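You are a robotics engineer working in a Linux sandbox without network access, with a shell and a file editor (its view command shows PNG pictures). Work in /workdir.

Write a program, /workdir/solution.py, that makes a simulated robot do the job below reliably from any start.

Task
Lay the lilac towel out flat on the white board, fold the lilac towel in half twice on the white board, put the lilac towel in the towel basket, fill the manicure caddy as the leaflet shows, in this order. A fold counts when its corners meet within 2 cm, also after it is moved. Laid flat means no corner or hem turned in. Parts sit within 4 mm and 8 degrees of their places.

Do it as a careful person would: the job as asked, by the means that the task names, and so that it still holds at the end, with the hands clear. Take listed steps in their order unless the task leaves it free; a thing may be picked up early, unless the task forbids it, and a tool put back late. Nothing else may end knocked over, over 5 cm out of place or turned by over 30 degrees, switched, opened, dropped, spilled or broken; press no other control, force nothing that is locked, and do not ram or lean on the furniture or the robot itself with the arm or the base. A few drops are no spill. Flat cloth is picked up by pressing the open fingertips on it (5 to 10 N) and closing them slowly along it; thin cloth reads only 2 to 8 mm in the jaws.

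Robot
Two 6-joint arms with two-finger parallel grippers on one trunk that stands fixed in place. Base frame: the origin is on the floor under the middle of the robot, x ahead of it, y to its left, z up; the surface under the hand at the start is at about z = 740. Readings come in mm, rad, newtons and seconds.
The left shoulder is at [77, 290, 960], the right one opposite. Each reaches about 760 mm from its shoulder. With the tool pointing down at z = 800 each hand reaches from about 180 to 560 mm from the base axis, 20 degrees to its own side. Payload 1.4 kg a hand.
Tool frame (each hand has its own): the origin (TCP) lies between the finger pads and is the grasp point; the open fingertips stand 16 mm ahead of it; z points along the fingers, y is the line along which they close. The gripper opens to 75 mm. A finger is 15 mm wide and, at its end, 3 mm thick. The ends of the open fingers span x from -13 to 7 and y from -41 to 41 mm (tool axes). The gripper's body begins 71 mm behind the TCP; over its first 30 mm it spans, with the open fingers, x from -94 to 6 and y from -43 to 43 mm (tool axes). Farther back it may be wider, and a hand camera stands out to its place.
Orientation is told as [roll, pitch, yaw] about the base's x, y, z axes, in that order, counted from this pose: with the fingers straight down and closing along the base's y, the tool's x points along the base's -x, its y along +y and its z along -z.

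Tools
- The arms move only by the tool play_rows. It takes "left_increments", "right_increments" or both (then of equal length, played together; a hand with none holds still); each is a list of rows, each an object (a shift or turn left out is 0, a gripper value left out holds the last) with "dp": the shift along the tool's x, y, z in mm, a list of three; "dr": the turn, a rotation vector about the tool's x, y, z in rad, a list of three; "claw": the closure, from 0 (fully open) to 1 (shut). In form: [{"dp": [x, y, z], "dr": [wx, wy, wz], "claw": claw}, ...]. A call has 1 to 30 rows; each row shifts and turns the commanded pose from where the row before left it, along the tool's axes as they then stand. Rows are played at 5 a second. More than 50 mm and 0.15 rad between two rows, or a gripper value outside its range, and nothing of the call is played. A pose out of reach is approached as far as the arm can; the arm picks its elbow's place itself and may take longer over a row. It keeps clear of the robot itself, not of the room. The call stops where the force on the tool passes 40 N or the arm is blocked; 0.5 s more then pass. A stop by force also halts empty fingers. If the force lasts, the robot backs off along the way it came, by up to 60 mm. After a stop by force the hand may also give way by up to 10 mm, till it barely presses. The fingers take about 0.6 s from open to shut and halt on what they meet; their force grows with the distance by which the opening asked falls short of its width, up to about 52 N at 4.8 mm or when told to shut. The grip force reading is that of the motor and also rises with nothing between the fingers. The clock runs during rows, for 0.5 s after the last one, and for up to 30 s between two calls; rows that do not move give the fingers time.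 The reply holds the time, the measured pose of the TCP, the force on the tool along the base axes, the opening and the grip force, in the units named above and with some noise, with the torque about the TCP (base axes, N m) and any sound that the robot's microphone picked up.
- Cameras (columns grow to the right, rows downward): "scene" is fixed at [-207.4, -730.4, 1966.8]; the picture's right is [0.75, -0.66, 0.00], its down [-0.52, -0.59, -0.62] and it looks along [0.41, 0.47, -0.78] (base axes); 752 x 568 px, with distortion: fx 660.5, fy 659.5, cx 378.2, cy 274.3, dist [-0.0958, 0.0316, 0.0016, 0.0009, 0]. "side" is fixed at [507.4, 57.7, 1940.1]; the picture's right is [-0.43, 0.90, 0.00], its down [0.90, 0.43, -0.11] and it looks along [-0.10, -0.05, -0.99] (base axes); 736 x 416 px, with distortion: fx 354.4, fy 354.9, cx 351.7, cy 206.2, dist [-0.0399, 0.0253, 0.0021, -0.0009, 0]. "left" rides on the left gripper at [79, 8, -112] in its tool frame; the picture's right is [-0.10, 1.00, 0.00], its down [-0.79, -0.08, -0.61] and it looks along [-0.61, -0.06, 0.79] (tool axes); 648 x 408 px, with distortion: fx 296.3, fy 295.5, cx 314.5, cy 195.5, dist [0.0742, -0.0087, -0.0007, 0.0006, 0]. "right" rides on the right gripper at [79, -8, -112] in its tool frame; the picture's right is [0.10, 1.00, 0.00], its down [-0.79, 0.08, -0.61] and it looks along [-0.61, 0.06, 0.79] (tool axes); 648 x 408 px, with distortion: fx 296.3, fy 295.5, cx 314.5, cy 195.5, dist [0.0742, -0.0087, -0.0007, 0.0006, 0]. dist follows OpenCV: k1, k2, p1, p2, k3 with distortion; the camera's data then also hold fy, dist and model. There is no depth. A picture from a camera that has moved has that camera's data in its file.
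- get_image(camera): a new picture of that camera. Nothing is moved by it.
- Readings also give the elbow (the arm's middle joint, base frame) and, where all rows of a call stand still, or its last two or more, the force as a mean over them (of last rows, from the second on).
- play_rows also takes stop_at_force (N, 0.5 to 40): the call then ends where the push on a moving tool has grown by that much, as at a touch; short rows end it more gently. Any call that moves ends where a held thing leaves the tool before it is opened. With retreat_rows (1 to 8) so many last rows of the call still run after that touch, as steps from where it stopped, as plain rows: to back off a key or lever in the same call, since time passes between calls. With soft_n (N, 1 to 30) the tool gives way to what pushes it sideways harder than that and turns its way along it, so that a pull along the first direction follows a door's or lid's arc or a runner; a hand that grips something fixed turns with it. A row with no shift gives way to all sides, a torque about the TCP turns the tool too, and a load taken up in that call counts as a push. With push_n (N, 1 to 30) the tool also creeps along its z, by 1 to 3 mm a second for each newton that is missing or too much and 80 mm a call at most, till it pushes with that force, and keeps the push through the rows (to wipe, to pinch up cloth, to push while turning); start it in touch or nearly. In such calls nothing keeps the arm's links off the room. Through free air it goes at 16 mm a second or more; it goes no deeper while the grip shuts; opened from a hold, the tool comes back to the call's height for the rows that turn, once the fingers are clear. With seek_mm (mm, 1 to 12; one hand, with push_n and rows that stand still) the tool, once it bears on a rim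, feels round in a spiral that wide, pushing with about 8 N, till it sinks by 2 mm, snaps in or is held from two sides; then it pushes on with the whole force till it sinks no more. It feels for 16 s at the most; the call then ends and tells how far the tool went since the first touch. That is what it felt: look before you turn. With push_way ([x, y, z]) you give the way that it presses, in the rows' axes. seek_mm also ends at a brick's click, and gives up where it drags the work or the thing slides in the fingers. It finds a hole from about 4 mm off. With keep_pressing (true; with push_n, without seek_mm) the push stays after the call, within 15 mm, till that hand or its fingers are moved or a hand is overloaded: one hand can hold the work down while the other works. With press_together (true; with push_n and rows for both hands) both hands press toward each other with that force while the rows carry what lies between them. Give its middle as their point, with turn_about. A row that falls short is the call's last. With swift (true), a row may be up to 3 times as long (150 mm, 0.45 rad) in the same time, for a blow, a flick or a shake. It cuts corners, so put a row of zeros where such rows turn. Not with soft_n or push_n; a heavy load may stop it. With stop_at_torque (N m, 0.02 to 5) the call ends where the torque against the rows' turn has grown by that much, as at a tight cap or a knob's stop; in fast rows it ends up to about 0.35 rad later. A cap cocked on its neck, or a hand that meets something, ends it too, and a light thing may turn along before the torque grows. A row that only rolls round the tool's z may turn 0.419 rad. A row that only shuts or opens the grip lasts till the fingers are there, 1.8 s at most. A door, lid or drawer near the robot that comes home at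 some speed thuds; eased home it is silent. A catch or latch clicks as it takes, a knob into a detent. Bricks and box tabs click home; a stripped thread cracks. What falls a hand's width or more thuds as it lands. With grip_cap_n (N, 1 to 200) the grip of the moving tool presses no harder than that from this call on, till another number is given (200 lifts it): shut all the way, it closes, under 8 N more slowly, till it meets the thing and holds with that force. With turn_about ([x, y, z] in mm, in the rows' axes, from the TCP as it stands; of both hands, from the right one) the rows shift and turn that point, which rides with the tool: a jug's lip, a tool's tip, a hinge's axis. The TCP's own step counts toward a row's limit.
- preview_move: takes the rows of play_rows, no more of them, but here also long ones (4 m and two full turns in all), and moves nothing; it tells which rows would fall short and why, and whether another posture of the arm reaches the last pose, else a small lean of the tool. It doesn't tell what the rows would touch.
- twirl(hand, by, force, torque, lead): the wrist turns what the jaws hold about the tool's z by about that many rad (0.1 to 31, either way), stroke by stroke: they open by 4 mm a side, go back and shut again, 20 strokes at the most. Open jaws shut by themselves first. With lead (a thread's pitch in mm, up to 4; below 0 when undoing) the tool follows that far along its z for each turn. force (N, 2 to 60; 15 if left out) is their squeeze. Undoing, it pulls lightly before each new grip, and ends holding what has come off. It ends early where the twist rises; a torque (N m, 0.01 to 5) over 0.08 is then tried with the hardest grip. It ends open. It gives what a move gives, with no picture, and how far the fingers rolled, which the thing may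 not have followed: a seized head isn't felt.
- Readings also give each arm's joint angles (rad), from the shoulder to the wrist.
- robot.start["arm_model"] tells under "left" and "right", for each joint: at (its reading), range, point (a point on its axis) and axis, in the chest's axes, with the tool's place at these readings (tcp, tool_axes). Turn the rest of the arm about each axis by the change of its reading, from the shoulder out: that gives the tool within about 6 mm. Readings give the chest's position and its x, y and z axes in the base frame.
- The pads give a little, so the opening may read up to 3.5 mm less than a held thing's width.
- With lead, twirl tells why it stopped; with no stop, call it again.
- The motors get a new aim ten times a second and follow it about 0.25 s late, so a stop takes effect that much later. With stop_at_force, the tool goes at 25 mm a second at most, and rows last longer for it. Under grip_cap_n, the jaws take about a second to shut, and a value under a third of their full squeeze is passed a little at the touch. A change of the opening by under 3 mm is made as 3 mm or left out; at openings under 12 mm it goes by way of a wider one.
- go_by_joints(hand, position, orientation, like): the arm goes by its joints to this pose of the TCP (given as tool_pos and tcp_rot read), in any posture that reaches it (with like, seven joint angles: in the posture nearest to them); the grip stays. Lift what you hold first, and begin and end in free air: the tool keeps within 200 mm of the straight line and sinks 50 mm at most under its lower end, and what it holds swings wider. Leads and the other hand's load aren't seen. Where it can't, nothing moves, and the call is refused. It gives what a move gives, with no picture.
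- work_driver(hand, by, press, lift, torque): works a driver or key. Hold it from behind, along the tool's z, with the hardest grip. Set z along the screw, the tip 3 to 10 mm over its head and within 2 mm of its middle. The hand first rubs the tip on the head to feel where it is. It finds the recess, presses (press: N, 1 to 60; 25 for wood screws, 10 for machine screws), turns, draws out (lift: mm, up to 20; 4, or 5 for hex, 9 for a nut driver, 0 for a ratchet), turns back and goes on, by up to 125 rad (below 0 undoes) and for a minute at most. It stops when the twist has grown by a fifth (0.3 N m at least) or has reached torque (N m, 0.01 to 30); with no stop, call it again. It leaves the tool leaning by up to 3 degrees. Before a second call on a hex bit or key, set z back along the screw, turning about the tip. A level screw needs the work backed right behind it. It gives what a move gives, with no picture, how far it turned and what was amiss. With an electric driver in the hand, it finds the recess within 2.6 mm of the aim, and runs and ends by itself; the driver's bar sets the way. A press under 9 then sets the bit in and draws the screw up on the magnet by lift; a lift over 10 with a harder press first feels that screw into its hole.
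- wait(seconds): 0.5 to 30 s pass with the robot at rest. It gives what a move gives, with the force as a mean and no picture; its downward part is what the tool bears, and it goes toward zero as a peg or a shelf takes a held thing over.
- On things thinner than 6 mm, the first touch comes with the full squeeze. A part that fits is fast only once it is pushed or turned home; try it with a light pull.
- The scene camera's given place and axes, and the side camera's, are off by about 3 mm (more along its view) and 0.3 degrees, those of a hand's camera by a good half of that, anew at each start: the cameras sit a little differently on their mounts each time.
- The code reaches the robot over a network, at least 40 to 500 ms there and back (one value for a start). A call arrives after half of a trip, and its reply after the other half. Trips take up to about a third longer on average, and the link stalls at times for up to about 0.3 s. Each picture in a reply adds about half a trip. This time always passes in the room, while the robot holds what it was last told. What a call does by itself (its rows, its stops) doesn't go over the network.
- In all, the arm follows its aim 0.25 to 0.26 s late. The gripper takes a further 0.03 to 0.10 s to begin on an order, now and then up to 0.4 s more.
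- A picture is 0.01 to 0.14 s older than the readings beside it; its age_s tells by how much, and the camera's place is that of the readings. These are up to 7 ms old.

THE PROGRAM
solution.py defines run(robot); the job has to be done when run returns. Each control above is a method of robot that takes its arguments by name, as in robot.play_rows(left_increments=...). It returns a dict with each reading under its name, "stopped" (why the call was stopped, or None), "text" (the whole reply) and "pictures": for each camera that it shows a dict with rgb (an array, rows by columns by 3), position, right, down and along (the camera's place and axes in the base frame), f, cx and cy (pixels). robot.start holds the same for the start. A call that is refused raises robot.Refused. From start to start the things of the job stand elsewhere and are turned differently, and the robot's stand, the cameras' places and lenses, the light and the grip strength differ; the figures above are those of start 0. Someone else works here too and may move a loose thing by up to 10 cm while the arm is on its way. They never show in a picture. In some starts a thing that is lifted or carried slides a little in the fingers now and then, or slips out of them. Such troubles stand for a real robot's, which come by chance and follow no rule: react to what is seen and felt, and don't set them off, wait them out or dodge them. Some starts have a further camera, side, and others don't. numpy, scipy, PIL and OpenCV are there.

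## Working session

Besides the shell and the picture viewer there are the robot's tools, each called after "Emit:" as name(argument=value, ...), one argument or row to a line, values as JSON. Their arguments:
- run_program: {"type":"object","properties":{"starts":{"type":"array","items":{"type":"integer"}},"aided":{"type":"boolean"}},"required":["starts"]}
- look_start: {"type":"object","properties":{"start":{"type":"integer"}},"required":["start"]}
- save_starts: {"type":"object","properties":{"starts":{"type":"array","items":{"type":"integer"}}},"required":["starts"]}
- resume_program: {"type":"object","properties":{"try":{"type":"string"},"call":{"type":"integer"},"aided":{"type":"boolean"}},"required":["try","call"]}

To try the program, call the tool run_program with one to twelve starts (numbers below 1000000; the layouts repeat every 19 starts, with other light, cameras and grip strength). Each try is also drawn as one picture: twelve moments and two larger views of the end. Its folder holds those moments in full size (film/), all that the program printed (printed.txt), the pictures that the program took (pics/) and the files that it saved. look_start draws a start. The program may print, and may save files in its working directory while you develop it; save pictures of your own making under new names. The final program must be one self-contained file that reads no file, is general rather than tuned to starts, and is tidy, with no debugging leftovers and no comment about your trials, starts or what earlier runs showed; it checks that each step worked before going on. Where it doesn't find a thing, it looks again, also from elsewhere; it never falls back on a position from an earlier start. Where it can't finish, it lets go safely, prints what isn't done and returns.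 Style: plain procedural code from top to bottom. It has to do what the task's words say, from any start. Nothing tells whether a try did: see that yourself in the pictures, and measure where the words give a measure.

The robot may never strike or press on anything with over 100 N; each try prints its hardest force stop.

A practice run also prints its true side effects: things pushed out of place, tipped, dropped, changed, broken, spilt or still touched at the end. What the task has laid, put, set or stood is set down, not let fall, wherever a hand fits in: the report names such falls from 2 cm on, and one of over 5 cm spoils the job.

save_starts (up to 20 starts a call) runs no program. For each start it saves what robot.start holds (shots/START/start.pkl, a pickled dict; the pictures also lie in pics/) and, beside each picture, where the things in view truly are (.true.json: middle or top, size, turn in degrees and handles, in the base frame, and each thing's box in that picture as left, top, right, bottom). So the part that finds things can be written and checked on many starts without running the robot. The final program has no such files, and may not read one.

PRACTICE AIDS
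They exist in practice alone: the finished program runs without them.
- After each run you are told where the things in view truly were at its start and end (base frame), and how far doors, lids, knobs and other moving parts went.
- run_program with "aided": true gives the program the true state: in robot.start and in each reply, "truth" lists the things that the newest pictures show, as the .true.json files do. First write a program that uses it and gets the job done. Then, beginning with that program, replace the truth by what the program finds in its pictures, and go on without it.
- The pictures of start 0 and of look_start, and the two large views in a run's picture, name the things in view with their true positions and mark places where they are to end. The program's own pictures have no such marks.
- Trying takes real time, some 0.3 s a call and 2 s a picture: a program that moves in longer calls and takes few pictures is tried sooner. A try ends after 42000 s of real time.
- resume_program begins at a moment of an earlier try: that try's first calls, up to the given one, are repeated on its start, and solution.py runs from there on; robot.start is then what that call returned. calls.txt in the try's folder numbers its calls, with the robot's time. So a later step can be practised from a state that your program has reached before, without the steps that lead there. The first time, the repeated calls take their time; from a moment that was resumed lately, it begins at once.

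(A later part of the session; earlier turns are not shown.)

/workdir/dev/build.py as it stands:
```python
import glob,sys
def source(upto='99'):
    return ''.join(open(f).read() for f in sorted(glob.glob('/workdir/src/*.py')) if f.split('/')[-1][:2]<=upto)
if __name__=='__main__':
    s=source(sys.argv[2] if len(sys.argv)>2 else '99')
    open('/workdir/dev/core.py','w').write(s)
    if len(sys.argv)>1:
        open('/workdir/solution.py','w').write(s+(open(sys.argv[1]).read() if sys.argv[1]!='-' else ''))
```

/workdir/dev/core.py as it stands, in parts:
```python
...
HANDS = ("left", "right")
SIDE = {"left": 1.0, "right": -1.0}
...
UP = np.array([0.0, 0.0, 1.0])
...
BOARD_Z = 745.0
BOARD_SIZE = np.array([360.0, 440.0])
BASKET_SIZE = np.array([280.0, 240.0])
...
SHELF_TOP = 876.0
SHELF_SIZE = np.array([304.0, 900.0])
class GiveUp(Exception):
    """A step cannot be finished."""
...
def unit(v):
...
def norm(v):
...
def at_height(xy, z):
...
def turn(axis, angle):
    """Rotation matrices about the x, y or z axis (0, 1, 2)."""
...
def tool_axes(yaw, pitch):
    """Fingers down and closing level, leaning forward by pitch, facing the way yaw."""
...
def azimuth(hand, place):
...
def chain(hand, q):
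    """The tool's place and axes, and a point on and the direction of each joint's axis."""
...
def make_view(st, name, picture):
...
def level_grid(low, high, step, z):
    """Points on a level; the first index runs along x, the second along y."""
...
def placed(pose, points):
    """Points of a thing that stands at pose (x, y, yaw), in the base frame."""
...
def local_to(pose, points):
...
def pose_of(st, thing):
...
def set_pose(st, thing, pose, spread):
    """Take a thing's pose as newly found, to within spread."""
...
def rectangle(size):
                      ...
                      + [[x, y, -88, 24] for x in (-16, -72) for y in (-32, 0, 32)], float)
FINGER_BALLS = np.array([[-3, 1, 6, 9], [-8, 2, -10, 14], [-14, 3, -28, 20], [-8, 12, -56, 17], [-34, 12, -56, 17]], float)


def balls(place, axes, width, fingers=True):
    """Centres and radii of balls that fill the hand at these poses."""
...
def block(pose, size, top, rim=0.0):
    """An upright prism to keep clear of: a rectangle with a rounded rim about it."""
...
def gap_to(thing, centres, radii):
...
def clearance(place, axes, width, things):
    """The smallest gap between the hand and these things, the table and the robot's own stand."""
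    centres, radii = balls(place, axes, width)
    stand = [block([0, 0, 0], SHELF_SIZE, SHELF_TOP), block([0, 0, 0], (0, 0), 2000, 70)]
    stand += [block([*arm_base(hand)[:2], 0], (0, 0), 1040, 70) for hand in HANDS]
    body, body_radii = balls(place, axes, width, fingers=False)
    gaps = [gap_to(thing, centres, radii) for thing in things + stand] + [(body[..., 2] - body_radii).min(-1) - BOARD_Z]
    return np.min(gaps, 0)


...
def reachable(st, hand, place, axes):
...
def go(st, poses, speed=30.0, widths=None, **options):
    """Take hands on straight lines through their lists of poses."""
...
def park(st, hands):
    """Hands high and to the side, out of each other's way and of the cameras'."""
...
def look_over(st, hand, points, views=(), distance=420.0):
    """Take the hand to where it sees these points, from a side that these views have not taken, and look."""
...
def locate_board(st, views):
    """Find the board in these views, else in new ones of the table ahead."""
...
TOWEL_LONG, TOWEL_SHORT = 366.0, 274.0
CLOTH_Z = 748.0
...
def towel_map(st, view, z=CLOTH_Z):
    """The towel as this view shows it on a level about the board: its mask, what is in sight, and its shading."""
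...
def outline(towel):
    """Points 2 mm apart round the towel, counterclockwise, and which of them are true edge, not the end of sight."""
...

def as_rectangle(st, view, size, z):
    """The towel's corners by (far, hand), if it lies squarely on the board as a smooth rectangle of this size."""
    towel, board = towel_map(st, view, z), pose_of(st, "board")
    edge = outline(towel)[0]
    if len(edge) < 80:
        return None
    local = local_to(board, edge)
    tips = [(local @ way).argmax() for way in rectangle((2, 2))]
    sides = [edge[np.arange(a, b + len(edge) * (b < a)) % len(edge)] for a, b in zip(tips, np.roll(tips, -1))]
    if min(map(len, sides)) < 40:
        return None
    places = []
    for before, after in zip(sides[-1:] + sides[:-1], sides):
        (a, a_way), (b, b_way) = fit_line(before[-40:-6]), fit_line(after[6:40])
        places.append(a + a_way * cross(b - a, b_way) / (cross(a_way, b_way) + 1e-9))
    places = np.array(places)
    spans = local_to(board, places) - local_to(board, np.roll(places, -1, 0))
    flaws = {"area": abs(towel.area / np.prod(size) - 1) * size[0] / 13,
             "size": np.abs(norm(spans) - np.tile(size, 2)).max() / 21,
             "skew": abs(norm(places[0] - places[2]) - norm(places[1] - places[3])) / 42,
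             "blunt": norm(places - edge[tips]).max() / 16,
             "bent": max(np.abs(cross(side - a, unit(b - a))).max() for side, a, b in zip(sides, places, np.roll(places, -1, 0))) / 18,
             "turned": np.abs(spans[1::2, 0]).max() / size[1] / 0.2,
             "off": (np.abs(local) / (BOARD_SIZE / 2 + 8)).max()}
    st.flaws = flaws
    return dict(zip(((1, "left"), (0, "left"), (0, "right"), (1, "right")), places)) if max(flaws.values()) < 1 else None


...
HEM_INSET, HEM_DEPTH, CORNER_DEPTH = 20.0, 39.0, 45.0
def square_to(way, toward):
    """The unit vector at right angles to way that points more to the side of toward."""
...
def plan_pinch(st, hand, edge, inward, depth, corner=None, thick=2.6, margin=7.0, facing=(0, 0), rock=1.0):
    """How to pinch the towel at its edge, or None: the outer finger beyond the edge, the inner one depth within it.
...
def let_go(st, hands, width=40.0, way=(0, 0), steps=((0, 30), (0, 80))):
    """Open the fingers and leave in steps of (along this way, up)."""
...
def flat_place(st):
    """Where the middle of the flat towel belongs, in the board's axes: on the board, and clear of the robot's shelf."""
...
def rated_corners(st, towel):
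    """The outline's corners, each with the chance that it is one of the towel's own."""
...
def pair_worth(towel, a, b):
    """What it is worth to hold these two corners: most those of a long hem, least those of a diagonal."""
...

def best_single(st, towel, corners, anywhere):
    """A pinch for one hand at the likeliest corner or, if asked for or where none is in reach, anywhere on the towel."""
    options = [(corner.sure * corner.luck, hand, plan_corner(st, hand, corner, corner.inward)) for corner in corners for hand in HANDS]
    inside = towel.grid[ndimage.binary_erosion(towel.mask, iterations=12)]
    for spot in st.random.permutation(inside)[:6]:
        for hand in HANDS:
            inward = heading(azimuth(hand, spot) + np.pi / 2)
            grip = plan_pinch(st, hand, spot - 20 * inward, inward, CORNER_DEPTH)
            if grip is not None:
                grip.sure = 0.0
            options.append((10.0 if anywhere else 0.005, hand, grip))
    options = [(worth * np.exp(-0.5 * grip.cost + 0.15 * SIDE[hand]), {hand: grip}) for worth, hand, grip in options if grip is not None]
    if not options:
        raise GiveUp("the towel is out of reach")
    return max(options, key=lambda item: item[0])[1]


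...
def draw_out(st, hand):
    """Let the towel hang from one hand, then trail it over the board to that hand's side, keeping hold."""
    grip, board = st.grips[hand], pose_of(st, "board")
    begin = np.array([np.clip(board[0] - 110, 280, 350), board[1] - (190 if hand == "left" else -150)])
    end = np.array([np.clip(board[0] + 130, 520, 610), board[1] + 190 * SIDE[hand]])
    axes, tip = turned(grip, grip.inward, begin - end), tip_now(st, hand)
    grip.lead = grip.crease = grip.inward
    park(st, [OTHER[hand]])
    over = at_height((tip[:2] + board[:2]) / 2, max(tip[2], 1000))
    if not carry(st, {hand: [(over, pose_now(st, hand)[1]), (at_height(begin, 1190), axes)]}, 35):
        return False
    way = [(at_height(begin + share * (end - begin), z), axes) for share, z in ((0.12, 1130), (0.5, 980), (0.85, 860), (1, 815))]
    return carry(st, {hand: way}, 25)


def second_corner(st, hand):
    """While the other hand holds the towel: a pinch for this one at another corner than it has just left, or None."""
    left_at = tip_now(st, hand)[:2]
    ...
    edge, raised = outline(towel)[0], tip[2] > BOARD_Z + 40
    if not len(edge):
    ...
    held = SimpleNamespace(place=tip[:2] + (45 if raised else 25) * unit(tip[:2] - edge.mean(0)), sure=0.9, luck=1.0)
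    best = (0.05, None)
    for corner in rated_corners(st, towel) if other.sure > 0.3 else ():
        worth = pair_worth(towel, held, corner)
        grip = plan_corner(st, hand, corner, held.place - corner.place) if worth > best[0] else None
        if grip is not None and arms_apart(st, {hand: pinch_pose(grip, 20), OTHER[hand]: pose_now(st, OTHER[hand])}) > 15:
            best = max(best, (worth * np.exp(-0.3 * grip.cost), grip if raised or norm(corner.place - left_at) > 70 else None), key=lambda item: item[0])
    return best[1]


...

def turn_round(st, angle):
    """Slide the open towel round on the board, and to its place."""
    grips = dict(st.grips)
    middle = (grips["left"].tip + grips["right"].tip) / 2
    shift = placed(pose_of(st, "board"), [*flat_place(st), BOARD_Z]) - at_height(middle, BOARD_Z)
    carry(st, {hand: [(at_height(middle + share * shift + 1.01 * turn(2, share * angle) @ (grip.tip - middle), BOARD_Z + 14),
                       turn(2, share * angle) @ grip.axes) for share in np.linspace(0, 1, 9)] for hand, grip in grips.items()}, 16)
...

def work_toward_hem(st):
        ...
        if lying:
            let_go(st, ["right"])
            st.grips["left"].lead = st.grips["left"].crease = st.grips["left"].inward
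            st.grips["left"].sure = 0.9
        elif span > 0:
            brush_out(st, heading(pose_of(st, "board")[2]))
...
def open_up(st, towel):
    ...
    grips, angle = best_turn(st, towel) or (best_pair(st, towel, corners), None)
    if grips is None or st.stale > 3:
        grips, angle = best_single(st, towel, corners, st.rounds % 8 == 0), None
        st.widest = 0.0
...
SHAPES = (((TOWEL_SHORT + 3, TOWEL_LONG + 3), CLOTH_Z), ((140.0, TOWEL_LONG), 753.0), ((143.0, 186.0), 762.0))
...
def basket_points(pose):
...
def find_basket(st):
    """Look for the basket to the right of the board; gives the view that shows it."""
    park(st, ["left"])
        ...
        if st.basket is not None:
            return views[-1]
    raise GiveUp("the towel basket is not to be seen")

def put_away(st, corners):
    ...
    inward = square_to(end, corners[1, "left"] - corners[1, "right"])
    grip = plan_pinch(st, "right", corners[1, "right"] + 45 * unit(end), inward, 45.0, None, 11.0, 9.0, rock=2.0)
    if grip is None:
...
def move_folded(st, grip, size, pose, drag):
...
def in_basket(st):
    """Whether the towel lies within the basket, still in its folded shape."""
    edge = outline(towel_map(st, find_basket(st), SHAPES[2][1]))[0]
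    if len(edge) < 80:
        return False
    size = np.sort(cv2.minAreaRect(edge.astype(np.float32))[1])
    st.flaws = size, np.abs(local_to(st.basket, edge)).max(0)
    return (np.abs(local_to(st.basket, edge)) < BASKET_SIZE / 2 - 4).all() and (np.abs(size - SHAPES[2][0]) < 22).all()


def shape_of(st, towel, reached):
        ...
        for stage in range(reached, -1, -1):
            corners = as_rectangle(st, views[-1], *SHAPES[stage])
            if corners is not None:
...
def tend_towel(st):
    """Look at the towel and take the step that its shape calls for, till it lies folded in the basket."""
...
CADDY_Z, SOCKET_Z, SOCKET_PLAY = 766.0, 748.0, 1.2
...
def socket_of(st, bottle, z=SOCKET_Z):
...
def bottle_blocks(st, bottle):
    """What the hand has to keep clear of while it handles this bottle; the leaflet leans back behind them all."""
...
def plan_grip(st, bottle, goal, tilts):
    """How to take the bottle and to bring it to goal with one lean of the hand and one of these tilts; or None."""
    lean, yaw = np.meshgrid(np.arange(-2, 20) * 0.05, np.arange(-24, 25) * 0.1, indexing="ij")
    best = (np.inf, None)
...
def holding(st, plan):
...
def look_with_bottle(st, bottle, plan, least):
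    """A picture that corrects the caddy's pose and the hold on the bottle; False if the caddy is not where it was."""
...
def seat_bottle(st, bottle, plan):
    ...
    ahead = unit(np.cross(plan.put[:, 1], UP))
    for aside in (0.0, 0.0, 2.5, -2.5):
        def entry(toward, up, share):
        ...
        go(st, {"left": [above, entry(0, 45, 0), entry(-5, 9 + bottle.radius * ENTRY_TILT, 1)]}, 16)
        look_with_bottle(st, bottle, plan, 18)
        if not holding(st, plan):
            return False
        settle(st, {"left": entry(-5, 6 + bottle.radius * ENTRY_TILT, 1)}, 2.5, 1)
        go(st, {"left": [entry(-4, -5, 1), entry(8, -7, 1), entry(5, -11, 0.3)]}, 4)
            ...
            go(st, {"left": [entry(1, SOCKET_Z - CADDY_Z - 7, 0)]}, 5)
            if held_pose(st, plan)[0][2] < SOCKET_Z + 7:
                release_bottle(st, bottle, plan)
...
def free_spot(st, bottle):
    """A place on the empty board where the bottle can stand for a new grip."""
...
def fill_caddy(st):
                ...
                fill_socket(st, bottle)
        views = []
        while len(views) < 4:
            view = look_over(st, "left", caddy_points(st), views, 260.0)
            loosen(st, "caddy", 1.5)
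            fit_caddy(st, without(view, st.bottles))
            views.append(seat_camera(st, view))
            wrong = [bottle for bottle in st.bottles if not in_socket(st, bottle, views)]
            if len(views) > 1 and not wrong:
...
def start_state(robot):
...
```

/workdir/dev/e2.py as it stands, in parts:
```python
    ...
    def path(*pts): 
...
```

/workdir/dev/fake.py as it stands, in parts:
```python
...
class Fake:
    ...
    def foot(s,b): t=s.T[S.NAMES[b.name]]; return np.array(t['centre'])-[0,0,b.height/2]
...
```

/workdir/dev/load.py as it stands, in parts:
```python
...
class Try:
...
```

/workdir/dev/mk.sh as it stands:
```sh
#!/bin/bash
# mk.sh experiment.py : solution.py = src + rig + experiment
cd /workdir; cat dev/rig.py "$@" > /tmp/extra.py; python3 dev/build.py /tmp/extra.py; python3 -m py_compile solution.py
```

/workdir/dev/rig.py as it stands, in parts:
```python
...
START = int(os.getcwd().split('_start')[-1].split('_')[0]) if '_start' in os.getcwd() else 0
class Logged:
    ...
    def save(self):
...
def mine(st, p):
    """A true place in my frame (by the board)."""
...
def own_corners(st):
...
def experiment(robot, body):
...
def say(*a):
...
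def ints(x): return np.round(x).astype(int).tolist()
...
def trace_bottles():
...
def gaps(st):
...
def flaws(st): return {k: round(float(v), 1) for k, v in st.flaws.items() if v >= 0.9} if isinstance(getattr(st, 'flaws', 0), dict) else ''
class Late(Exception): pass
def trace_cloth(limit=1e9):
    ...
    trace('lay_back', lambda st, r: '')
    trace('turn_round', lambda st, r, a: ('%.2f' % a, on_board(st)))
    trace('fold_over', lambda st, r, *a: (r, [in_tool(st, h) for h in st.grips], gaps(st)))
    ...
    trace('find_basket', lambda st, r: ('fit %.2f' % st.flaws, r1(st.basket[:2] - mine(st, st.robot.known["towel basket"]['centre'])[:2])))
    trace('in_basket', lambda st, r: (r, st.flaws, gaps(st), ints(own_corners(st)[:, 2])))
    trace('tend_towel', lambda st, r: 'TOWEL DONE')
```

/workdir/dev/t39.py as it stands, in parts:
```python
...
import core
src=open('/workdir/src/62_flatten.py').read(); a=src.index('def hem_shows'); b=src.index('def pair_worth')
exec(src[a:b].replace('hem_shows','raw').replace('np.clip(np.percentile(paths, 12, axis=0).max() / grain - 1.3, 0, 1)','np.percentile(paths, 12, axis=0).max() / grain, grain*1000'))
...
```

View /workdir/v/m1.png

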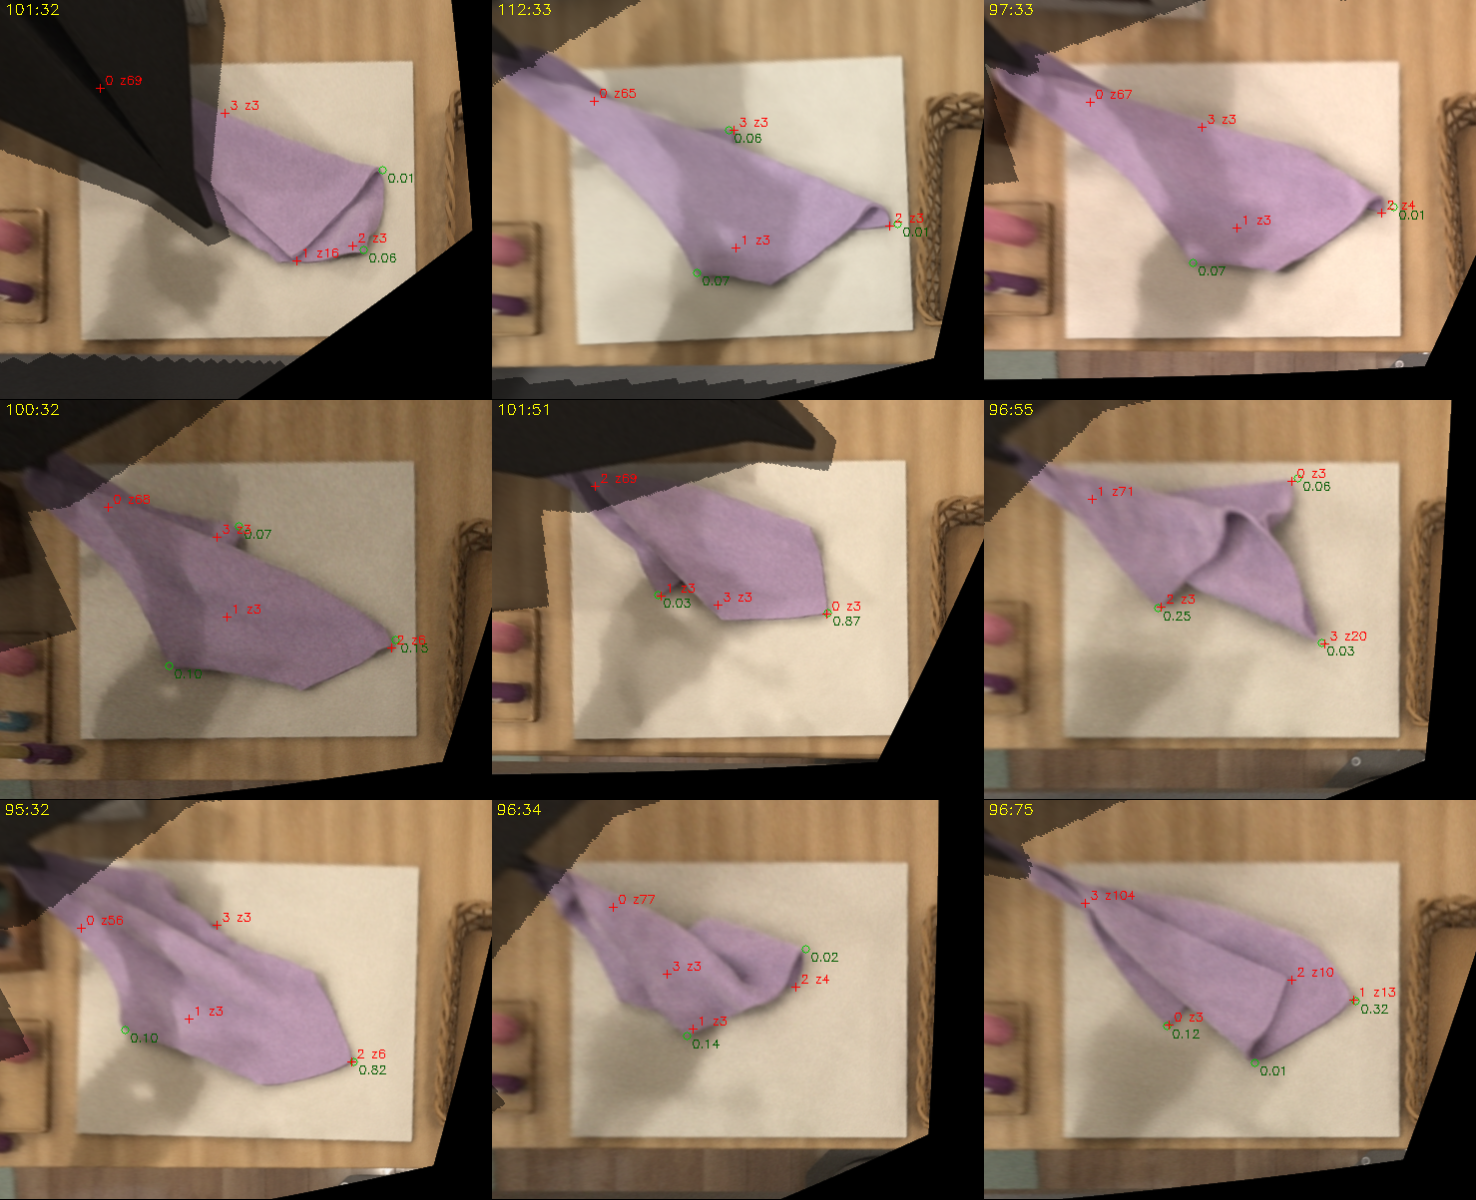

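```bash
cd /workdir; cp -r src /tmp/src_016; cat > /tmp/p3.py <<'EOF'
import re
def sub(f,a,b,n=1):
    p='/workdir/src/'+f+'.py'; s=open(p).read(); assert s.count(a)==n,(f,a,s.count(a)); open(p,'w').write(s.replace(a,b))
# shelf margin that the robot itself asks for
sub('40_move','''    gaps = [gap_to(thing, centres, radii) for thing in things + stand] + [(body[..., 2] - body_radii).min(-1) - BOARD_Z]
''','''    gaps = [gap_to(thing, centres, radii) for thing in things + stand] + [(body[..., 2] - body_radii).min(-1) - BOARD_Z]
    gaps.append(gap_to(stand[0], centres[..., 2:, :], radii[2:]) - SELF_MARGIN)
''')
sub('40_move','''FINGER_BALLS = np''','''SELF_MARGIN = 19.0
FINGER_BALLS = np''')
sub('80_fill','''        look_with_bottle(st, bottle, plan, 18)
        if not holding(st, plan):
            return False
''','''        hold = plan.foot, plan.axis
        look_with_bottle(st, bottle, plan, 18)
        if not holding(st, plan):
            return False
        if norm(plan.foot - hold[0]) > 5:
            plan.foot, plan.axis = hold
            go(st, {"left": [entry(0, 45, 0), above]}, 16)
            continue
''')
sub('80_fill','< SOCKET_Z + 7:','< SOCKET_Z + 5:')
sub('80_fill','for aside in (0.0, 0.0, 2.5, -2.5):','for aside in (0.0, 0.0, 0.0, 2.5, -2.5):')
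# flatten
sub('62_flatten','board[1] - (190 if hand == "left" else -150)])','board[1] - 140 * SIDE[hand]])')
sub('62_flatten','''    best = (0.05, None)
    for corner in rated_corners(st, towel) if other.sure > 0.3 else ():
        worth = pair_worth(towel, held, corner)
''','''    best = (0.05, None)
    for corner in rated_corners(st, towel):
        worth = pair_worth(towel, held, corner) * (other.sure > 0.3)
        if raised and corner.sure > 0.4 and norm(corner.place - tip[:2]) > 310:
            worth = max(worth, 0.09)
''')
sub('62_flatten','''            let_go(st, ["right"])
            st.grips["left"].lead = st.grips["left"].crease = st.grips["left"].inward
            st.grips["left"].sure = 0.9
''','''            let_go(st, ["right" if st.grips["left"].sure > 0.3 else "left"])
            grip, = st.grips.values()
            grip.lead, grip.crease, grip.sure = grip.inward, grip.inward, 0.9
''')
sub('62_flatten','''def best_single(''','''def way_to_place(st, towel):
    """The towel's middle, and the way from there to where it belongs."""
    middle = at_height(towel.grid[towel.mask].mean(0), BOARD_Z)
    return middle, placed(pose_of(st, "board"), [*flat_place(st), BOARD_Z]) - middle


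def best_slide(st, towel):
    """For an open towel that lies out of place: a pinch at the side that is to lead it back; or None."""
    edge, (middle, shift) = outline(towel)[0], way_to_place(st, towel)
    if towel.area < 0.8 * TOWEL_LONG * TOWEL_SHORT or norm(shift) < 30:
        return None
    index = (unit(edge - middle[:2]) @ shift[:2]).argmax()
    inward = square_to(edge[(index + 8) % len(edge)] - edge[index - 8], -shift[:2])
    grips = {hand: plan_pinch(st, hand, edge[index], inward, HEM_DEPTH) for hand in HANDS}
    hand = min((hand for hand in HANDS if grips[hand]), key=lambda hand: grips[hand].cost, default=None)
    return hand and {hand: grips[hand]}


def best_single(''')
sub('62_flatten','''def turn_round(st, angle):
    """Slide the open towel round on the board, and to its place."""
    grips = dict(st.grips)
    middle = (grips["left"].tip + grips["right"].tip) / 2
    shift = placed(pose_of(st, "board"), [*flat_place(st), BOARD_Z]) - at_height(middle, BOARD_Z)
''','''def turn_round(st, towel, angle):
    """Slide the open towel round on the board, and to its place."""
    grips, (middle, shift) = dict(st.grips), way_to_place(st, towel)
''')
sub('62_flatten','''    if grips is None or st.stale > 3:
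''','''    if grips is None:
        grips, angle = best_slide(st, towel), 0.0
    if grips is None or st.stale > 3:
''')
sub('62_flatten','turn_round(st, angle)\n    else','turn_round(st, towel, angle)\n    else')
# the shape check also for the basket
sub('50_outline','''def as_rectangle(st, view, size, z):
    """The towel's corners by (far, hand), if it lies squarely on the board as a smooth rectangle of this size."""
    towel, board = towel_map(st, view, z), pose_of(st, "board")
''','''def as_rectangle(st, view, size, z, board, room=BOARD_SIZE + 16):
    """The towel's corners by (far, hand), if it lies squarely within this room as a smooth rectangle of this size."""
    towel, st.flaws = towel_map(st, view, z), {}
''')
sub('50_outline','(np.abs(local) / (BOARD_SIZE / 2 + 8)).max()','(2 * np.abs(local) / room).max()')
sub('64_fold','as_rectangle(st, views[-1], *SHAPES[stage])','as_rectangle(st, views[-1], *SHAPES[stage], pose_of(st, "board"))')
sub('64_fold','''    edge = outline(towel_map(st, find_basket(st), SHAPES[2][1]))[0]
    if len(edge) < 80:
        return False
    size = np.sort(cv2.minAreaRect(edge.astype(np.float32))[1])
    st.flaws = size, np.abs(local_to(st.basket, edge)).max(0)
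    return (np.abs(local_to(st.basket, edge)) < BASKET_SIZE / 2 - 4).all() and (np.abs(size - SHAPES[2][0]) < 22).all()
''','''    views = []
    while len(views) < 3:
        views.append(look_over(st, "right", basket_points(st.basket), views))
        if as_rectangle(st, views[-1], *SHAPES[2], st.basket + [0, 0, np.pi / 2], BASKET_SIZE[::-1] - 8):
            return True
    return False
''')
sub('64_fold','''    """Look for the basket to the right of the board; gives the view that shows it."""''','''    """Look for the basket to the right of the board."""''')
sub('64_fold','''            return views[-1]
    raise''','''            return
    raise''')
sub('64_fold','corners[1, "right"] + 45 * unit(end), inward, 45.0, None, 11.0, 9.0, rock=2.0)','corners[1, "right"] + 45 * unit(end), inward, 56.0, None, 15.0, 9.0, rock=1.6)')
EOF
python3 /tmp/p3.py; sed -i "s/trace('turn_round', lambda st, r, a: /trace('turn_round', lambda st, r, t, a: /; s/trace('in_basket', lambda st, r: (r, st.flaws,/trace('in_basket', lambda st, r: (r, flaws(st),/" dev/rig.py
cat > dev/e10.py <<'EOF'
CAP = 700
trace_bottles(); trace_cloth(CAP - 130)
_put = put_away
COUNT = [0]
def about_mean(st):
    c = own_corners(st); l = local_to(pose_of(st, 'board'), c); return l - l.mean(0), c[:, 2] - BOARD_Z
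def box_corners(st):
    park(st, ['left']); b = pose_of(st, 'board')
    m = own_corners(st).mean(0)[:2] + turn(2, b[2])[:2, :2] @ (-70, 90)
    view = look_over(st, 'right', at_height(m + level_grid((-130, -150), (131, 151), 65, 0)[..., :2].reshape(-1, 2), CLOTH_Z), [], 380.0)
    c = as_rectangle(st, view, *SHAPES[2], b); ok = (c is not None, flaws(st))
    if c is None:
        box = cv2.boxPoints(cv2.minAreaRect(outline(towel_map(st, view, SHAPES[2][1]))[0].astype(np.float32))).astype(float)
        l = local_to(b, box); c = dict(zip(((1, "left"), (0, "left"), (0, "right"), (1, "right")), box[[(l @ w).argmax() for w in rectangle((2, 2))]]))
    return c, ok
def variant(st, n, c):
    a, b, o, inset, size, yaw = ((c[1, 'right'], c[0, 'right'], c[1, 'left'], 45, 186., np.pi / 2), (c[1, 'left'], c[0, 'left'], c[1, 'right'], 70, 186., -np.pi / 2),
                                 (c[0, 'right'], c[0, 'left'], c[1, 'right'], 85, 143., 0.0))[n]
    return plan_pinch(st, 'right', a + inset * unit(b - a), square_to(b - a, o - a), 56.0, None, 15.0, 9.0, rock=1.6), size, yaw
def put_away(st, corners):
    while st.reply['t'] < CAP - 85:
        n = (START + COUNT[0]) % 3; COUNT[0] += 1; b = pose_of(st, 'board')
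        before = about_mean(st); g0 = gaps(st)
        grip, size, yaw = variant(st, n, corners)
        if grip is None:
            say('  no plan', n)
            if COUNT[0] > 20: break
            continue
        m = local_to(b, np.mean(list(corners.values()), 0)); m[1] = np.clip(m[1], -70, -30); m[0] = np.clip(m[0], 420 - b[0], 470 - b[0])
        n0 = len(st.robot.log)
        move_folded(st, grip, size, np.array([*placed(b, [*m, 0])[:2], b[2] + yaw]), 0.0)
        corners, ok = box_corners(st); after = about_mean(st); order = np.argsort(before[1])
        say('TRIAL', 'ABC'[n], '#%d' % n0, g0[g0.index('spread'):], '->', gaps(st)[gaps(st).index('spread'):], 'was', ints(before[0][order]), 'd', ints((after[0] - before[0])[order]), 'z', ints(before[1][order]), ints(after[1][order]), ok)
        st.robot.save()
        if norm(after[0]).max() > 30:
            if st.reply['t'] > CAP - 300: raise GiveUp('spoilt')
            return False
    return _put(st, corners)
_fs = fill_socket
def fill_socket(st, b):
    if st.reply['t'] > CAP - 20: raise Late()
    return _fs(st, b)
def bottles(st):
    park(st, HANDS)
    try: fill_caddy(st)
    except (Late, GiveUp) as e: say('bottles stopped', repr(e))
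    park(st, HANDS)
def body(st):
    locate_board(st, [make_view(st, n, p) for n, p in st.robot.start['pictures'].items()])
    if START % 19 == 17: bottles(st)
    try: tend_towel(st)
    except (Late, GiveUp) as e: say('cloth stopped', repr(e))
    park(st, HANDS)
    if START % 19 != 17 and st.reply['t'] < CAP - 100: bottles(st)
def run(robot): experiment(robot, body)
EOF
python3 dev/build.py; sh dev/mk.sh dev/e10.py; cat > dev/t57.py <<'EOF'
from load import *
import core
# what the first decisions would be now
for k,n in ((95,74),(97,52),(97,82)):
    T=Try(f'/workdir/runs/016_start{k}'); st=T.st; v=T.view(n-1); st.grips={}; tw=towel_map(st,v); g=best_slide(st,tw)
    print(k,n,way_to_place(st,tw)[1],g and [(h,x.edge,x.inward,x.cost) for h,x in g.items()])
T=Try('/workdir/runs/016_start98'); st=T.st; v=T.view(175); b=T.L[175]['truth']['towel basket']; p=T.mine(175,b['centre'])
print(as_rectangle(st,v,*SHAPES[2],np.array([p[0],p[1],np.radians(b['yaw']+180)]),BASKET_SIZE[::-1]-8) is not None,st.flaws)
# grips for all layouts
import json
for k in range(19):
    S=pickle.load(open(f'/workdir/shots/{k}/start.pkl','rb')); st=start_state(SimpleNamespace(start=S)); Tr={}
    for c in ('side','scene','left','right'):
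        f=f'/workdir/shots/{k}/pics/000_{c}.true.json'
        if os.path.exists(f):
            for t in json.load(open(f))['things']:
                if 'centre' in t: Tr[t['name']]=t
    N={'remover':'remover bottle','hand cream':'hand cream pot'}
    set_pose(st,'board',[*Tr['white board']['centre'][:2],np.radians(Tr['white board']['yaw']+90)],1); set_pose(st,'caddy',[*Tr['manicure caddy']['centre'][:2],np.radians(Tr['manicure caddy']['yaw'])],1)
    for b in st.bottles: b.foot=np.array(Tr[N.get(b.name,b.name+' bottle')]['centre'])-[0,0,b.height/2]
    out=''
    for b in st.bottles:
        p=plan_grip(st,b,socket_of(st,b),(0.2,-0.2)); out+='D' if p else ('i' if plan_grip(st,b,free_spot(st,b),(0.0,)) else 'X'); b.foot=socket_of(st,b); b.placed=True
    print(k,out,end='; ')
EOF
python3 dev/t57.py
```

```text
95 74 [-42.6  -8.8   0. ] [('left', array([358.9, -89.6]), array([ 1. , -0.1]), np.float64(2.7755575615628914e-17))]
97 52 [-105.3   82.8    0. ] [('left', array([367.9,  74.1]), array([ 1. , -0.1]), np.float64(2.7755575615628914e-17))]
97 82 [-14.6  16.8   0. ] None
True {'area': np.float64(0.26881720430107503), 'size': np.float64(0.5636793059849806), 'skew': np.float64(0.15361614830463025), 'blunt': np.float64(0.48192585456760834), 'bent': np.float64(0.3948944918253313), 'turned': np.float64(0.2377195521692087), 'off': np.float64(0.8252286811227441)}
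0 DDDDDDD; 1 DDDDDDD; 2 DDDDDDD; 3 DDDDDDD; 4 DDDDDDD; 5 DDDDDDD; 6 DDDDDDD; 7 DDDDDDD; 8 DDDDDDD; 9 DDDDDDD; 10 DDDDDDD; 11 DDDDDDD; 12 DDDDDDD; 13 DDDXDDD; 14 DDDDDDD; 15 DDDDDDD; 16 DDDDDDD; 17 DDDDDDD; 18 DDDDDDD; 
```

```bash
cd /workdir; cat > dev/t58.py <<'EOF'
from load import *
import core,json
def setup(k):
    S=pickle.load(open(f'/workdir/shots/{k}/start.pkl','rb')); st=start_state(SimpleNamespace(start=S)); Tr={}
    for c in ('side','scene','left','right'):
        f=f'/workdir/shots/{k}/pics/000_{c}.true.json'
        if os.path.exists(f):
            for t in json.load(open(f))['things']:
                if 'centre' in t: Tr[t['name']]=t
    N={'remover':'remover bottle','hand cream':'hand cream pot'}
    set_pose(st,'board',[*Tr['white board']['centre'][:2],np.radians(Tr['white board']['yaw']+90)],1); set_pose(st,'caddy',[*Tr['manicure caddy']['centre'][:2],np.radians(Tr['manicure caddy']['yaw'])],1)
    for b in st.bottles: b.foot=np.array(Tr[N.get(b.name,b.name+' bottle')]['centre'])-[0,0,b.height/2]
    return st
if __name__=='__main__':
  for k in range(19):
    st=setup(k)
    for b in st.bottles:
        if b.foot[0]<215:
          for dx in (0,-4):
            b.foot[0]+=dx; p=plan_grip(st,b,socket_of(st,b),(0.2,-0.2))
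            if p:
                pl=b.foot+p.hold*UP; c,r=balls(pl,p.take,p.wide); sh=block([0,0,0],SHELF_SIZE,SHELF_TOP)
                print(k,b.name,b.foot,'z',np.round(p.take[:,2],2).tolist(),'x',np.round(p.take[:,0],2).tolist(),'cam %.0f body %.0f'%(gap_to(sh,c[:2],r[:2]),gap_to(sh,c[2:],r[2:])),'room %.2f'%reachable(st,'left',pl,p.take))
            else: print(k,b.name,b.foot,None,[np.int32(o.foot[:2]).tolist() for o in st.bottles if not o.placed])
        b.foot=socket_of(st,b); b.placed=True
EOF
python3 dev/t58.py; ls runs | grep -E "start(13|32|51|70|89)$"; grep -h "take_bottle base" runs/012_start32/res.txt
```

```text
9 base coat [191. 385. 740.] z [-0.1, 0.01, -1.0] x [-0.99, 0.12, 0.1] cam 18 body 30 room 0.34
9 base coat [187. 385. 740.] z [-0.1, 0.01, -1.0] x [-0.99, 0.11, 0.1] cam 18 body 26 room 0.33
10 base coat [191. 377. 740.] z [-0.1, 0.03, -1.0] x [-0.96, 0.26, 0.1] cam 18 body 27 room 0.31
10 base coat [187. 377. 740.] z [-0.1, 0.03, -1.0] x [-0.96, 0.25, 0.1] cam 18 body 23 room 0.30
13 base coat [191. 249. 740.] None [[191, 249], [243, 440], [243, 269], [243, 384]]
13 base coat [187. 249. 740.] None [[187, 249], [243, 440], [243, 269], [243, 384]]
17 base coat [190. 430. 740.] z [-0.05, 0.0, -1.0] x [-1.0, 0.01, 0.05] cam 16 body 31 room 0.40
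17 base coat [186. 430. 740.] z [-0.05, -0.0, -1.0] x [-1.0, -0.0, 0.05] cam 16 body 28 room 0.39
006_start13
012_start32
013_start51
    take_bottle base coat #63-70 t=127+15 (True, 'hold', 62, 'lean 0.10 tilt 0.2', 15.0, 27.7)
```

```bash
cd /workdir; cat > dev/t59.py <<'EOF'
from t58 import *
st=setup(13)
for b in st.bottles[:3]: b.foot=socket_of(st,b); b.placed=True
b=st.bottles[3]; sh=block([0,0,0],SHELF_SIZE,SHELF_TOP); things=bottle_blocks(st,b)
for lean in np.arange(-0.3,0.31,0.1):
    row=[]
    for yaw in np.arange(-1.2,1.3,0.3):
        A=tool_axes(yaw+azimuth('left',b.foot),lean); p=b.foot+62*UP; R=[];G=[];H=[]
        for s in (0,60*UP,15*UP-35*A[:,2]):
            c,r=balls(p+s,A,37.); R.append(reachable(st,'left',p+s,A)); G.append(gap_to(sh,c[2:],r[2:])); H.append(min([gap_to(t,c,r) for t in things]+[gap_to(sh,c,r)]))
        row.append('%5.2f/%3d/%3d'%(min(R),min(G),min(H)))
    print('%5.1f'%lean,*row)
ok={}
for d in sorted(glob.glob('/workdir/runs/01[2-6]_start*')):
    if not os.path.exists(d+'/log.pkl'): continue
    for l in pickle.load(open(d+'/log.pkl','rb')):
        r=l['r']
        if l['call']!='play_rows' or 'reach' in r['text'] or r['stopped']: continue
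        for h in HANDS:
            if h+'_increments' not in l['kw'] or l['aim'] is None: continue
            p,R=chain(h,l['aim'][h])[:2]; c,rad=balls(p,R,r[h+'_grip_width'])
            if p[0]<260:
                for i in range(len(c)): ok[i]=min(ok.get(i,99),round(float(gap_to(sh,c[i:i+1],rad[i:i+1]))))
print(ok)
EOF
python3 dev/t59.py
```

```text
 -0.3  0.31/-17/-17  0.39/ -2/ -2  0.44/ 10/  7  0.46/ 18/  1  0.46/ 23/  0  0.46/ 29/  2  0.44/ 26/  9  0.39/ 21/  9  0.31/ 15/  2
 -0.2  0.26/-17/-17  0.32/ -3/ -3  0.37/  7/  7  0.40/ 17/  2  0.41/ 24/  2  0.40/ 30/  5  0.37/ 27/ 12  0.32/ 21/ 11  0.26/ 12/  5
 -0.1  0.21/-14/-14  0.26/ -4/ -4  0.30/  4/  4  0.32/ 13/  4  0.33/ 23/  4  0.32/ 30/  8  0.30/ 27/ 15  0.26/ 18/ 14  0.21/  8/  8
  0.0  0.16/ -8/ -8  0.20/ -4/ -4  0.22/  1/  1  0.24/  9/  6  0.25/ 18/  7  0.24/ 27/ 12  0.22/ 22/ 14  0.20/ 13/ 13  0.16/  4/  4
  0.1  0.13/ -8/ -8  0.14/ -6/ -6  0.15/ -1/ -1  0.16/  4/  4  0.17/ 13/  4  0.16/ 22/  4  0.15/ 17/  4  0.14/  8/  4  0.13/  1/  1
  0.2  0.09/ -8/ -8  0.09/ -8/ -8  0.09/ -5/ -5  0.09/  0/ -5  0.08/  5/ -5  0.09/ 14/ -5  0.09/  9/ -5  0.09/  2/ -5  0.09/ -3/ -5
  0.3  0.07/ -8/ -8  0.04/ -9/-15  0.02/ -8/-16  0.01/ -5/-16  0.00/ -1/-16  0.01/  5/-16  0.02/  1/-16  0.04/ -3/-16  0.07/ -7/-16
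{0: -5, 1: 15, 2: 54, 3: 47, 4: 22, 5: 31, 6: 22, 7: 26, 8: 54, 9: 38, 10: 15, 11: 13, 12: 10, 13: 15, 14: 30, 15: 18, 16: 19, 17: 20, 18: 17, 19: 33}
```

```bash
cd /workdir; python3 - <<'EOF'
def sub(f,a,b,n=1):
    p='/workdir/src/'+f+'.py'; s=open(p).read(); assert s.count(a)==n,(f,a,s.count(a)); open(p,'w').write(s.replace(a,b))
sub('40_move','''    gaps.append(gap_to(stand[0], centres[..., 2:, :], radii[2:]) - SELF_MARGIN)
''','''    gaps.append(gap_to(stand[0], centres, radii + SHELF_MARGINS))
''')
sub('40_move','SELF_MARGIN = 19.0\n','')
sub('40_move','''[-34, 12, -56, 17]], float)
''','''[-34, 12, -56, 17]], float)
SHELF_MARGINS = np.repeat([0.0, 18.0, 11.0], [2, 8, 10])
''')
sub('80_fill','np.arange(-2, 20) * 0.05','np.arange(-4, 20) * 0.05')
EOF
python3 dev/build.py; python3 dev/t58.py;  python3 - <<'EOF'
import sys; sys.path.insert(0,'/workdir/dev')
from t58 import *
st=setup(13)
for b in st.bottles[:3]: b.foot=socket_of(st,b); b.placed=True
b=st.bottles[3]; print(socket_of(st,b), plan_grip(st,b,free_spot(st,b),(0.0,)) is not None)
for lean in np.arange(-0.2,0.21,0.1):
    row=[]
    for yaw in np.arange(-1.2,2.5,0.3):
        A=tool_axes(yaw+azimuth('left',b.foot),lean); p=b.foot+62*UP
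        row.append('/'.join('%d'%clearance(p+s,A,37.,bottle_blocks(st,b)) for s in (0,60*UP,15*UP-35*A[:,2])))
    print('%5.1f'%lean,*row)
EOF
```

```text
9 base coat [191. 385. 740.] z [-0.2, 0.02, -0.98] x [-0.97, 0.12, 0.2] cam 24 body 29 room 0.42
9 base coat [187. 385. 740.] z [-0.15, 0.03, -0.99] x [-0.97, 0.21, 0.15] cam 20 body 24 room 0.35
10 base coat [191. 377. 740.] z [-0.19, 0.05, -0.98] x [-0.94, 0.26, 0.2] cam 24 body 26 room 0.38
10 base coat [187. 377. 740.] z [-0.19, 0.07, -0.98] x [-0.92, 0.34, 0.2] cam 23 body 21 room 0.35
13 base coat [191. 249. 740.] z [-0.17, -0.1, -0.98] x [-0.85, -0.49, 0.2] cam 25 body 22 room 0.32
13 base coat [187. 249. 740.] z [-0.17, -0.1, -0.98] x [-0.85, -0.49, 0.2] cam 24 body 18 room 0.31
17 base coat [190. 430. 740.] z [-0.19, 0.04, -0.98] x [-0.96, 0.21, 0.2] cam 24 body 27 room 0.47
17 base coat [186. 430. 740.] z [-0.1, -0.0, -1.0] x [-1.0, -0.0, 0.1] cam 18 body 27 room 0.43
[515.4 351.3 748. ] True
 -0.2 -35/-10/-13 -21/-4/-4 -9/-3/0 -15/-15/-9 -20/-20/-13 -15/-15/-9 -3/-3/0 10/10/14 -3/5/9 -16/-1/0 -26/-7/-9 -42/-12/-17 -42/-29/-30
 -0.1 -32/-9/-13 -22/-4/-6 -12/-10/-8 -26/-26/-23 -33/-33/-29 -26/-26/-23 -10/-10/-8 3/10/10 -7/4/5 -18/-1/-2 -25/-7/-10 -35/-11/-16 -35/-26/-28
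  0.0 -26/-8/-13 -22/-4/-8 -16/-15/-15 -36/-36/-36 -45/-45/-45 -36/-36/-36 -15/-15/-15 -2/9/9 -12/4/1 -20/-1/-5 -25/-6/-10 -28/-10/-14 -28/-23/-23
  0.1 -25/-7/-12 -23/-4/-9 -19/-19/-20 -44/-44/-47 -56/-56/-60 -44/-44/-47 -19/-19/-20 -9/9/4 -16/3/-2 -21/-2/-7 -24/-6/-11 -25/-8/-13 -28/-18/-17
  0.2 -25/-7/-12 -24/-4/-11 -22/-21/-21 -51/-51/-54 -67/-67/-74 -51/-51/-54 -21/-21/-21 -15/7/-1 -21/1/-6 -23/-2/-10 -25/-6/-12 -24/-7/-12 -26/-13/-11
```

```bash
cd /workdir; sed -i 's/np.arange(-4, 20) \* 0.05/np.arange(-6, 20) * 0.05/' src/80_fill.py; sed -i 's/if START % 19 == 17: bottles/if START % 19 in (13, 17): bottles/; s/if START % 19 != 17 and/if START % 19 not in (13, 17) and/' dev/e10.py; python3 dev/build.py; sed 's/> 30:/> 3000:/; s/CAP = 700/CAP = 330/' dev/e10.py > /tmp/e.py;  sh dev/mk.sh /tmp/e.py;  for k in 3 6; do (RUN=17 FLAT=1 timeout 550 python3 dev/fake.py $k > /tmp/f$k.txt 2>&1 &) ; done; sleep 75; for k in 3 6; do grep "TRIAL\|plan\|Error\|line\|stopped\|basket\|put_away" /tmp/fake_start$k/res.txt | cut -c1-110; cat /tmp/f$k.txt; done; sh dev/mk.sh dev/e10.py
```

```text
TRIAL A #52 spread 234 (3d 234) -> spread 234 (3d 234) was [[-72, 93], [-71, -93], [71, -93], [72, 93]] d [[16
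  no plan 1
  no plan 2
  no plan 0
  no plan 1
  no plan 2
  no plan 0
  no plan 1
  no plan 2
  no plan 0
  no plan 1
  no plan 2
  no plan 0
  no plan 1
  no plan 2
  no plan 0
  no plan 1
  no plan 2
  no plan 0
  no plan 1
  no plan 2
    find_basket #67-69 t=132+2 ('fit 0.93', [-0.8, 2.1])
  put_away #67-69 t=132+2 (False, 'pairs [143, 143, 143, 143] spread 234 (3d 234)', [[45, -295, 17], [-141, -2
cloth stopped Late()
TRIAL A #51 spread 234 (3d 234) -> spread 234 (3d 234) was [[-70, 94], [-73, -92], [70, -94], [73, 92]] d [[16
  no plan 1
  no plan 2
  no plan 0
  no plan 1
  no plan 2
  no plan 0
  no plan 1
  no plan 2
  no plan 0
  no plan 1
  no plan 2
  no plan 0
  no plan 1
  no plan 2
  no plan 0
  no plan 1
  no plan 2
  no plan 0
  no plan 1
  no plan 2
    find_basket #66-68 t=124+2 ('fit 1.00', [0.8, 2.0])
  put_away #66-68 t=124+2 (False, 'pairs [143, 143, 143, 143] spread 234 (3d 234)', [[63, -306, 17], [-123, -3
cloth stopped Late()
bottles stopped Late()
```

```bash
cd /workdir; sed 's/> 30:/> 3:/; s/CAP = 700/CAP = 240/' dev/e10.py > /tmp/e.py;  sh dev/mk.sh /tmp/e.py;  for p in "4 5" "7 8" "1 2" "10 14"; do for k in $p; do RUN=17 FLAT=1 timeout 550 python3 dev/fake.py $k > /tmp/f$k.txt 2>&1 & done; wait; for k in $p; do echo $k $(grep "TRIAL\|plan\|Error\|line" /tmp/fake_start$k/res.txt | cut -c1-20 | head -3); cat /tmp/f$k.txt; done; done; sh dev/mk.sh dev/e10.py
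```

```text
4 TRIAL B #52 spread 2
5 TRIAL C #52 spread 2
7 TRIAL B #52 spread 2
8 TRIAL C #52 spread 2
1 TRIAL B #52 spread 2
2 TRIAL C #52 spread 2
10 TRIAL B #55 spread 2
14 TRIAL C #52 spread 2
```

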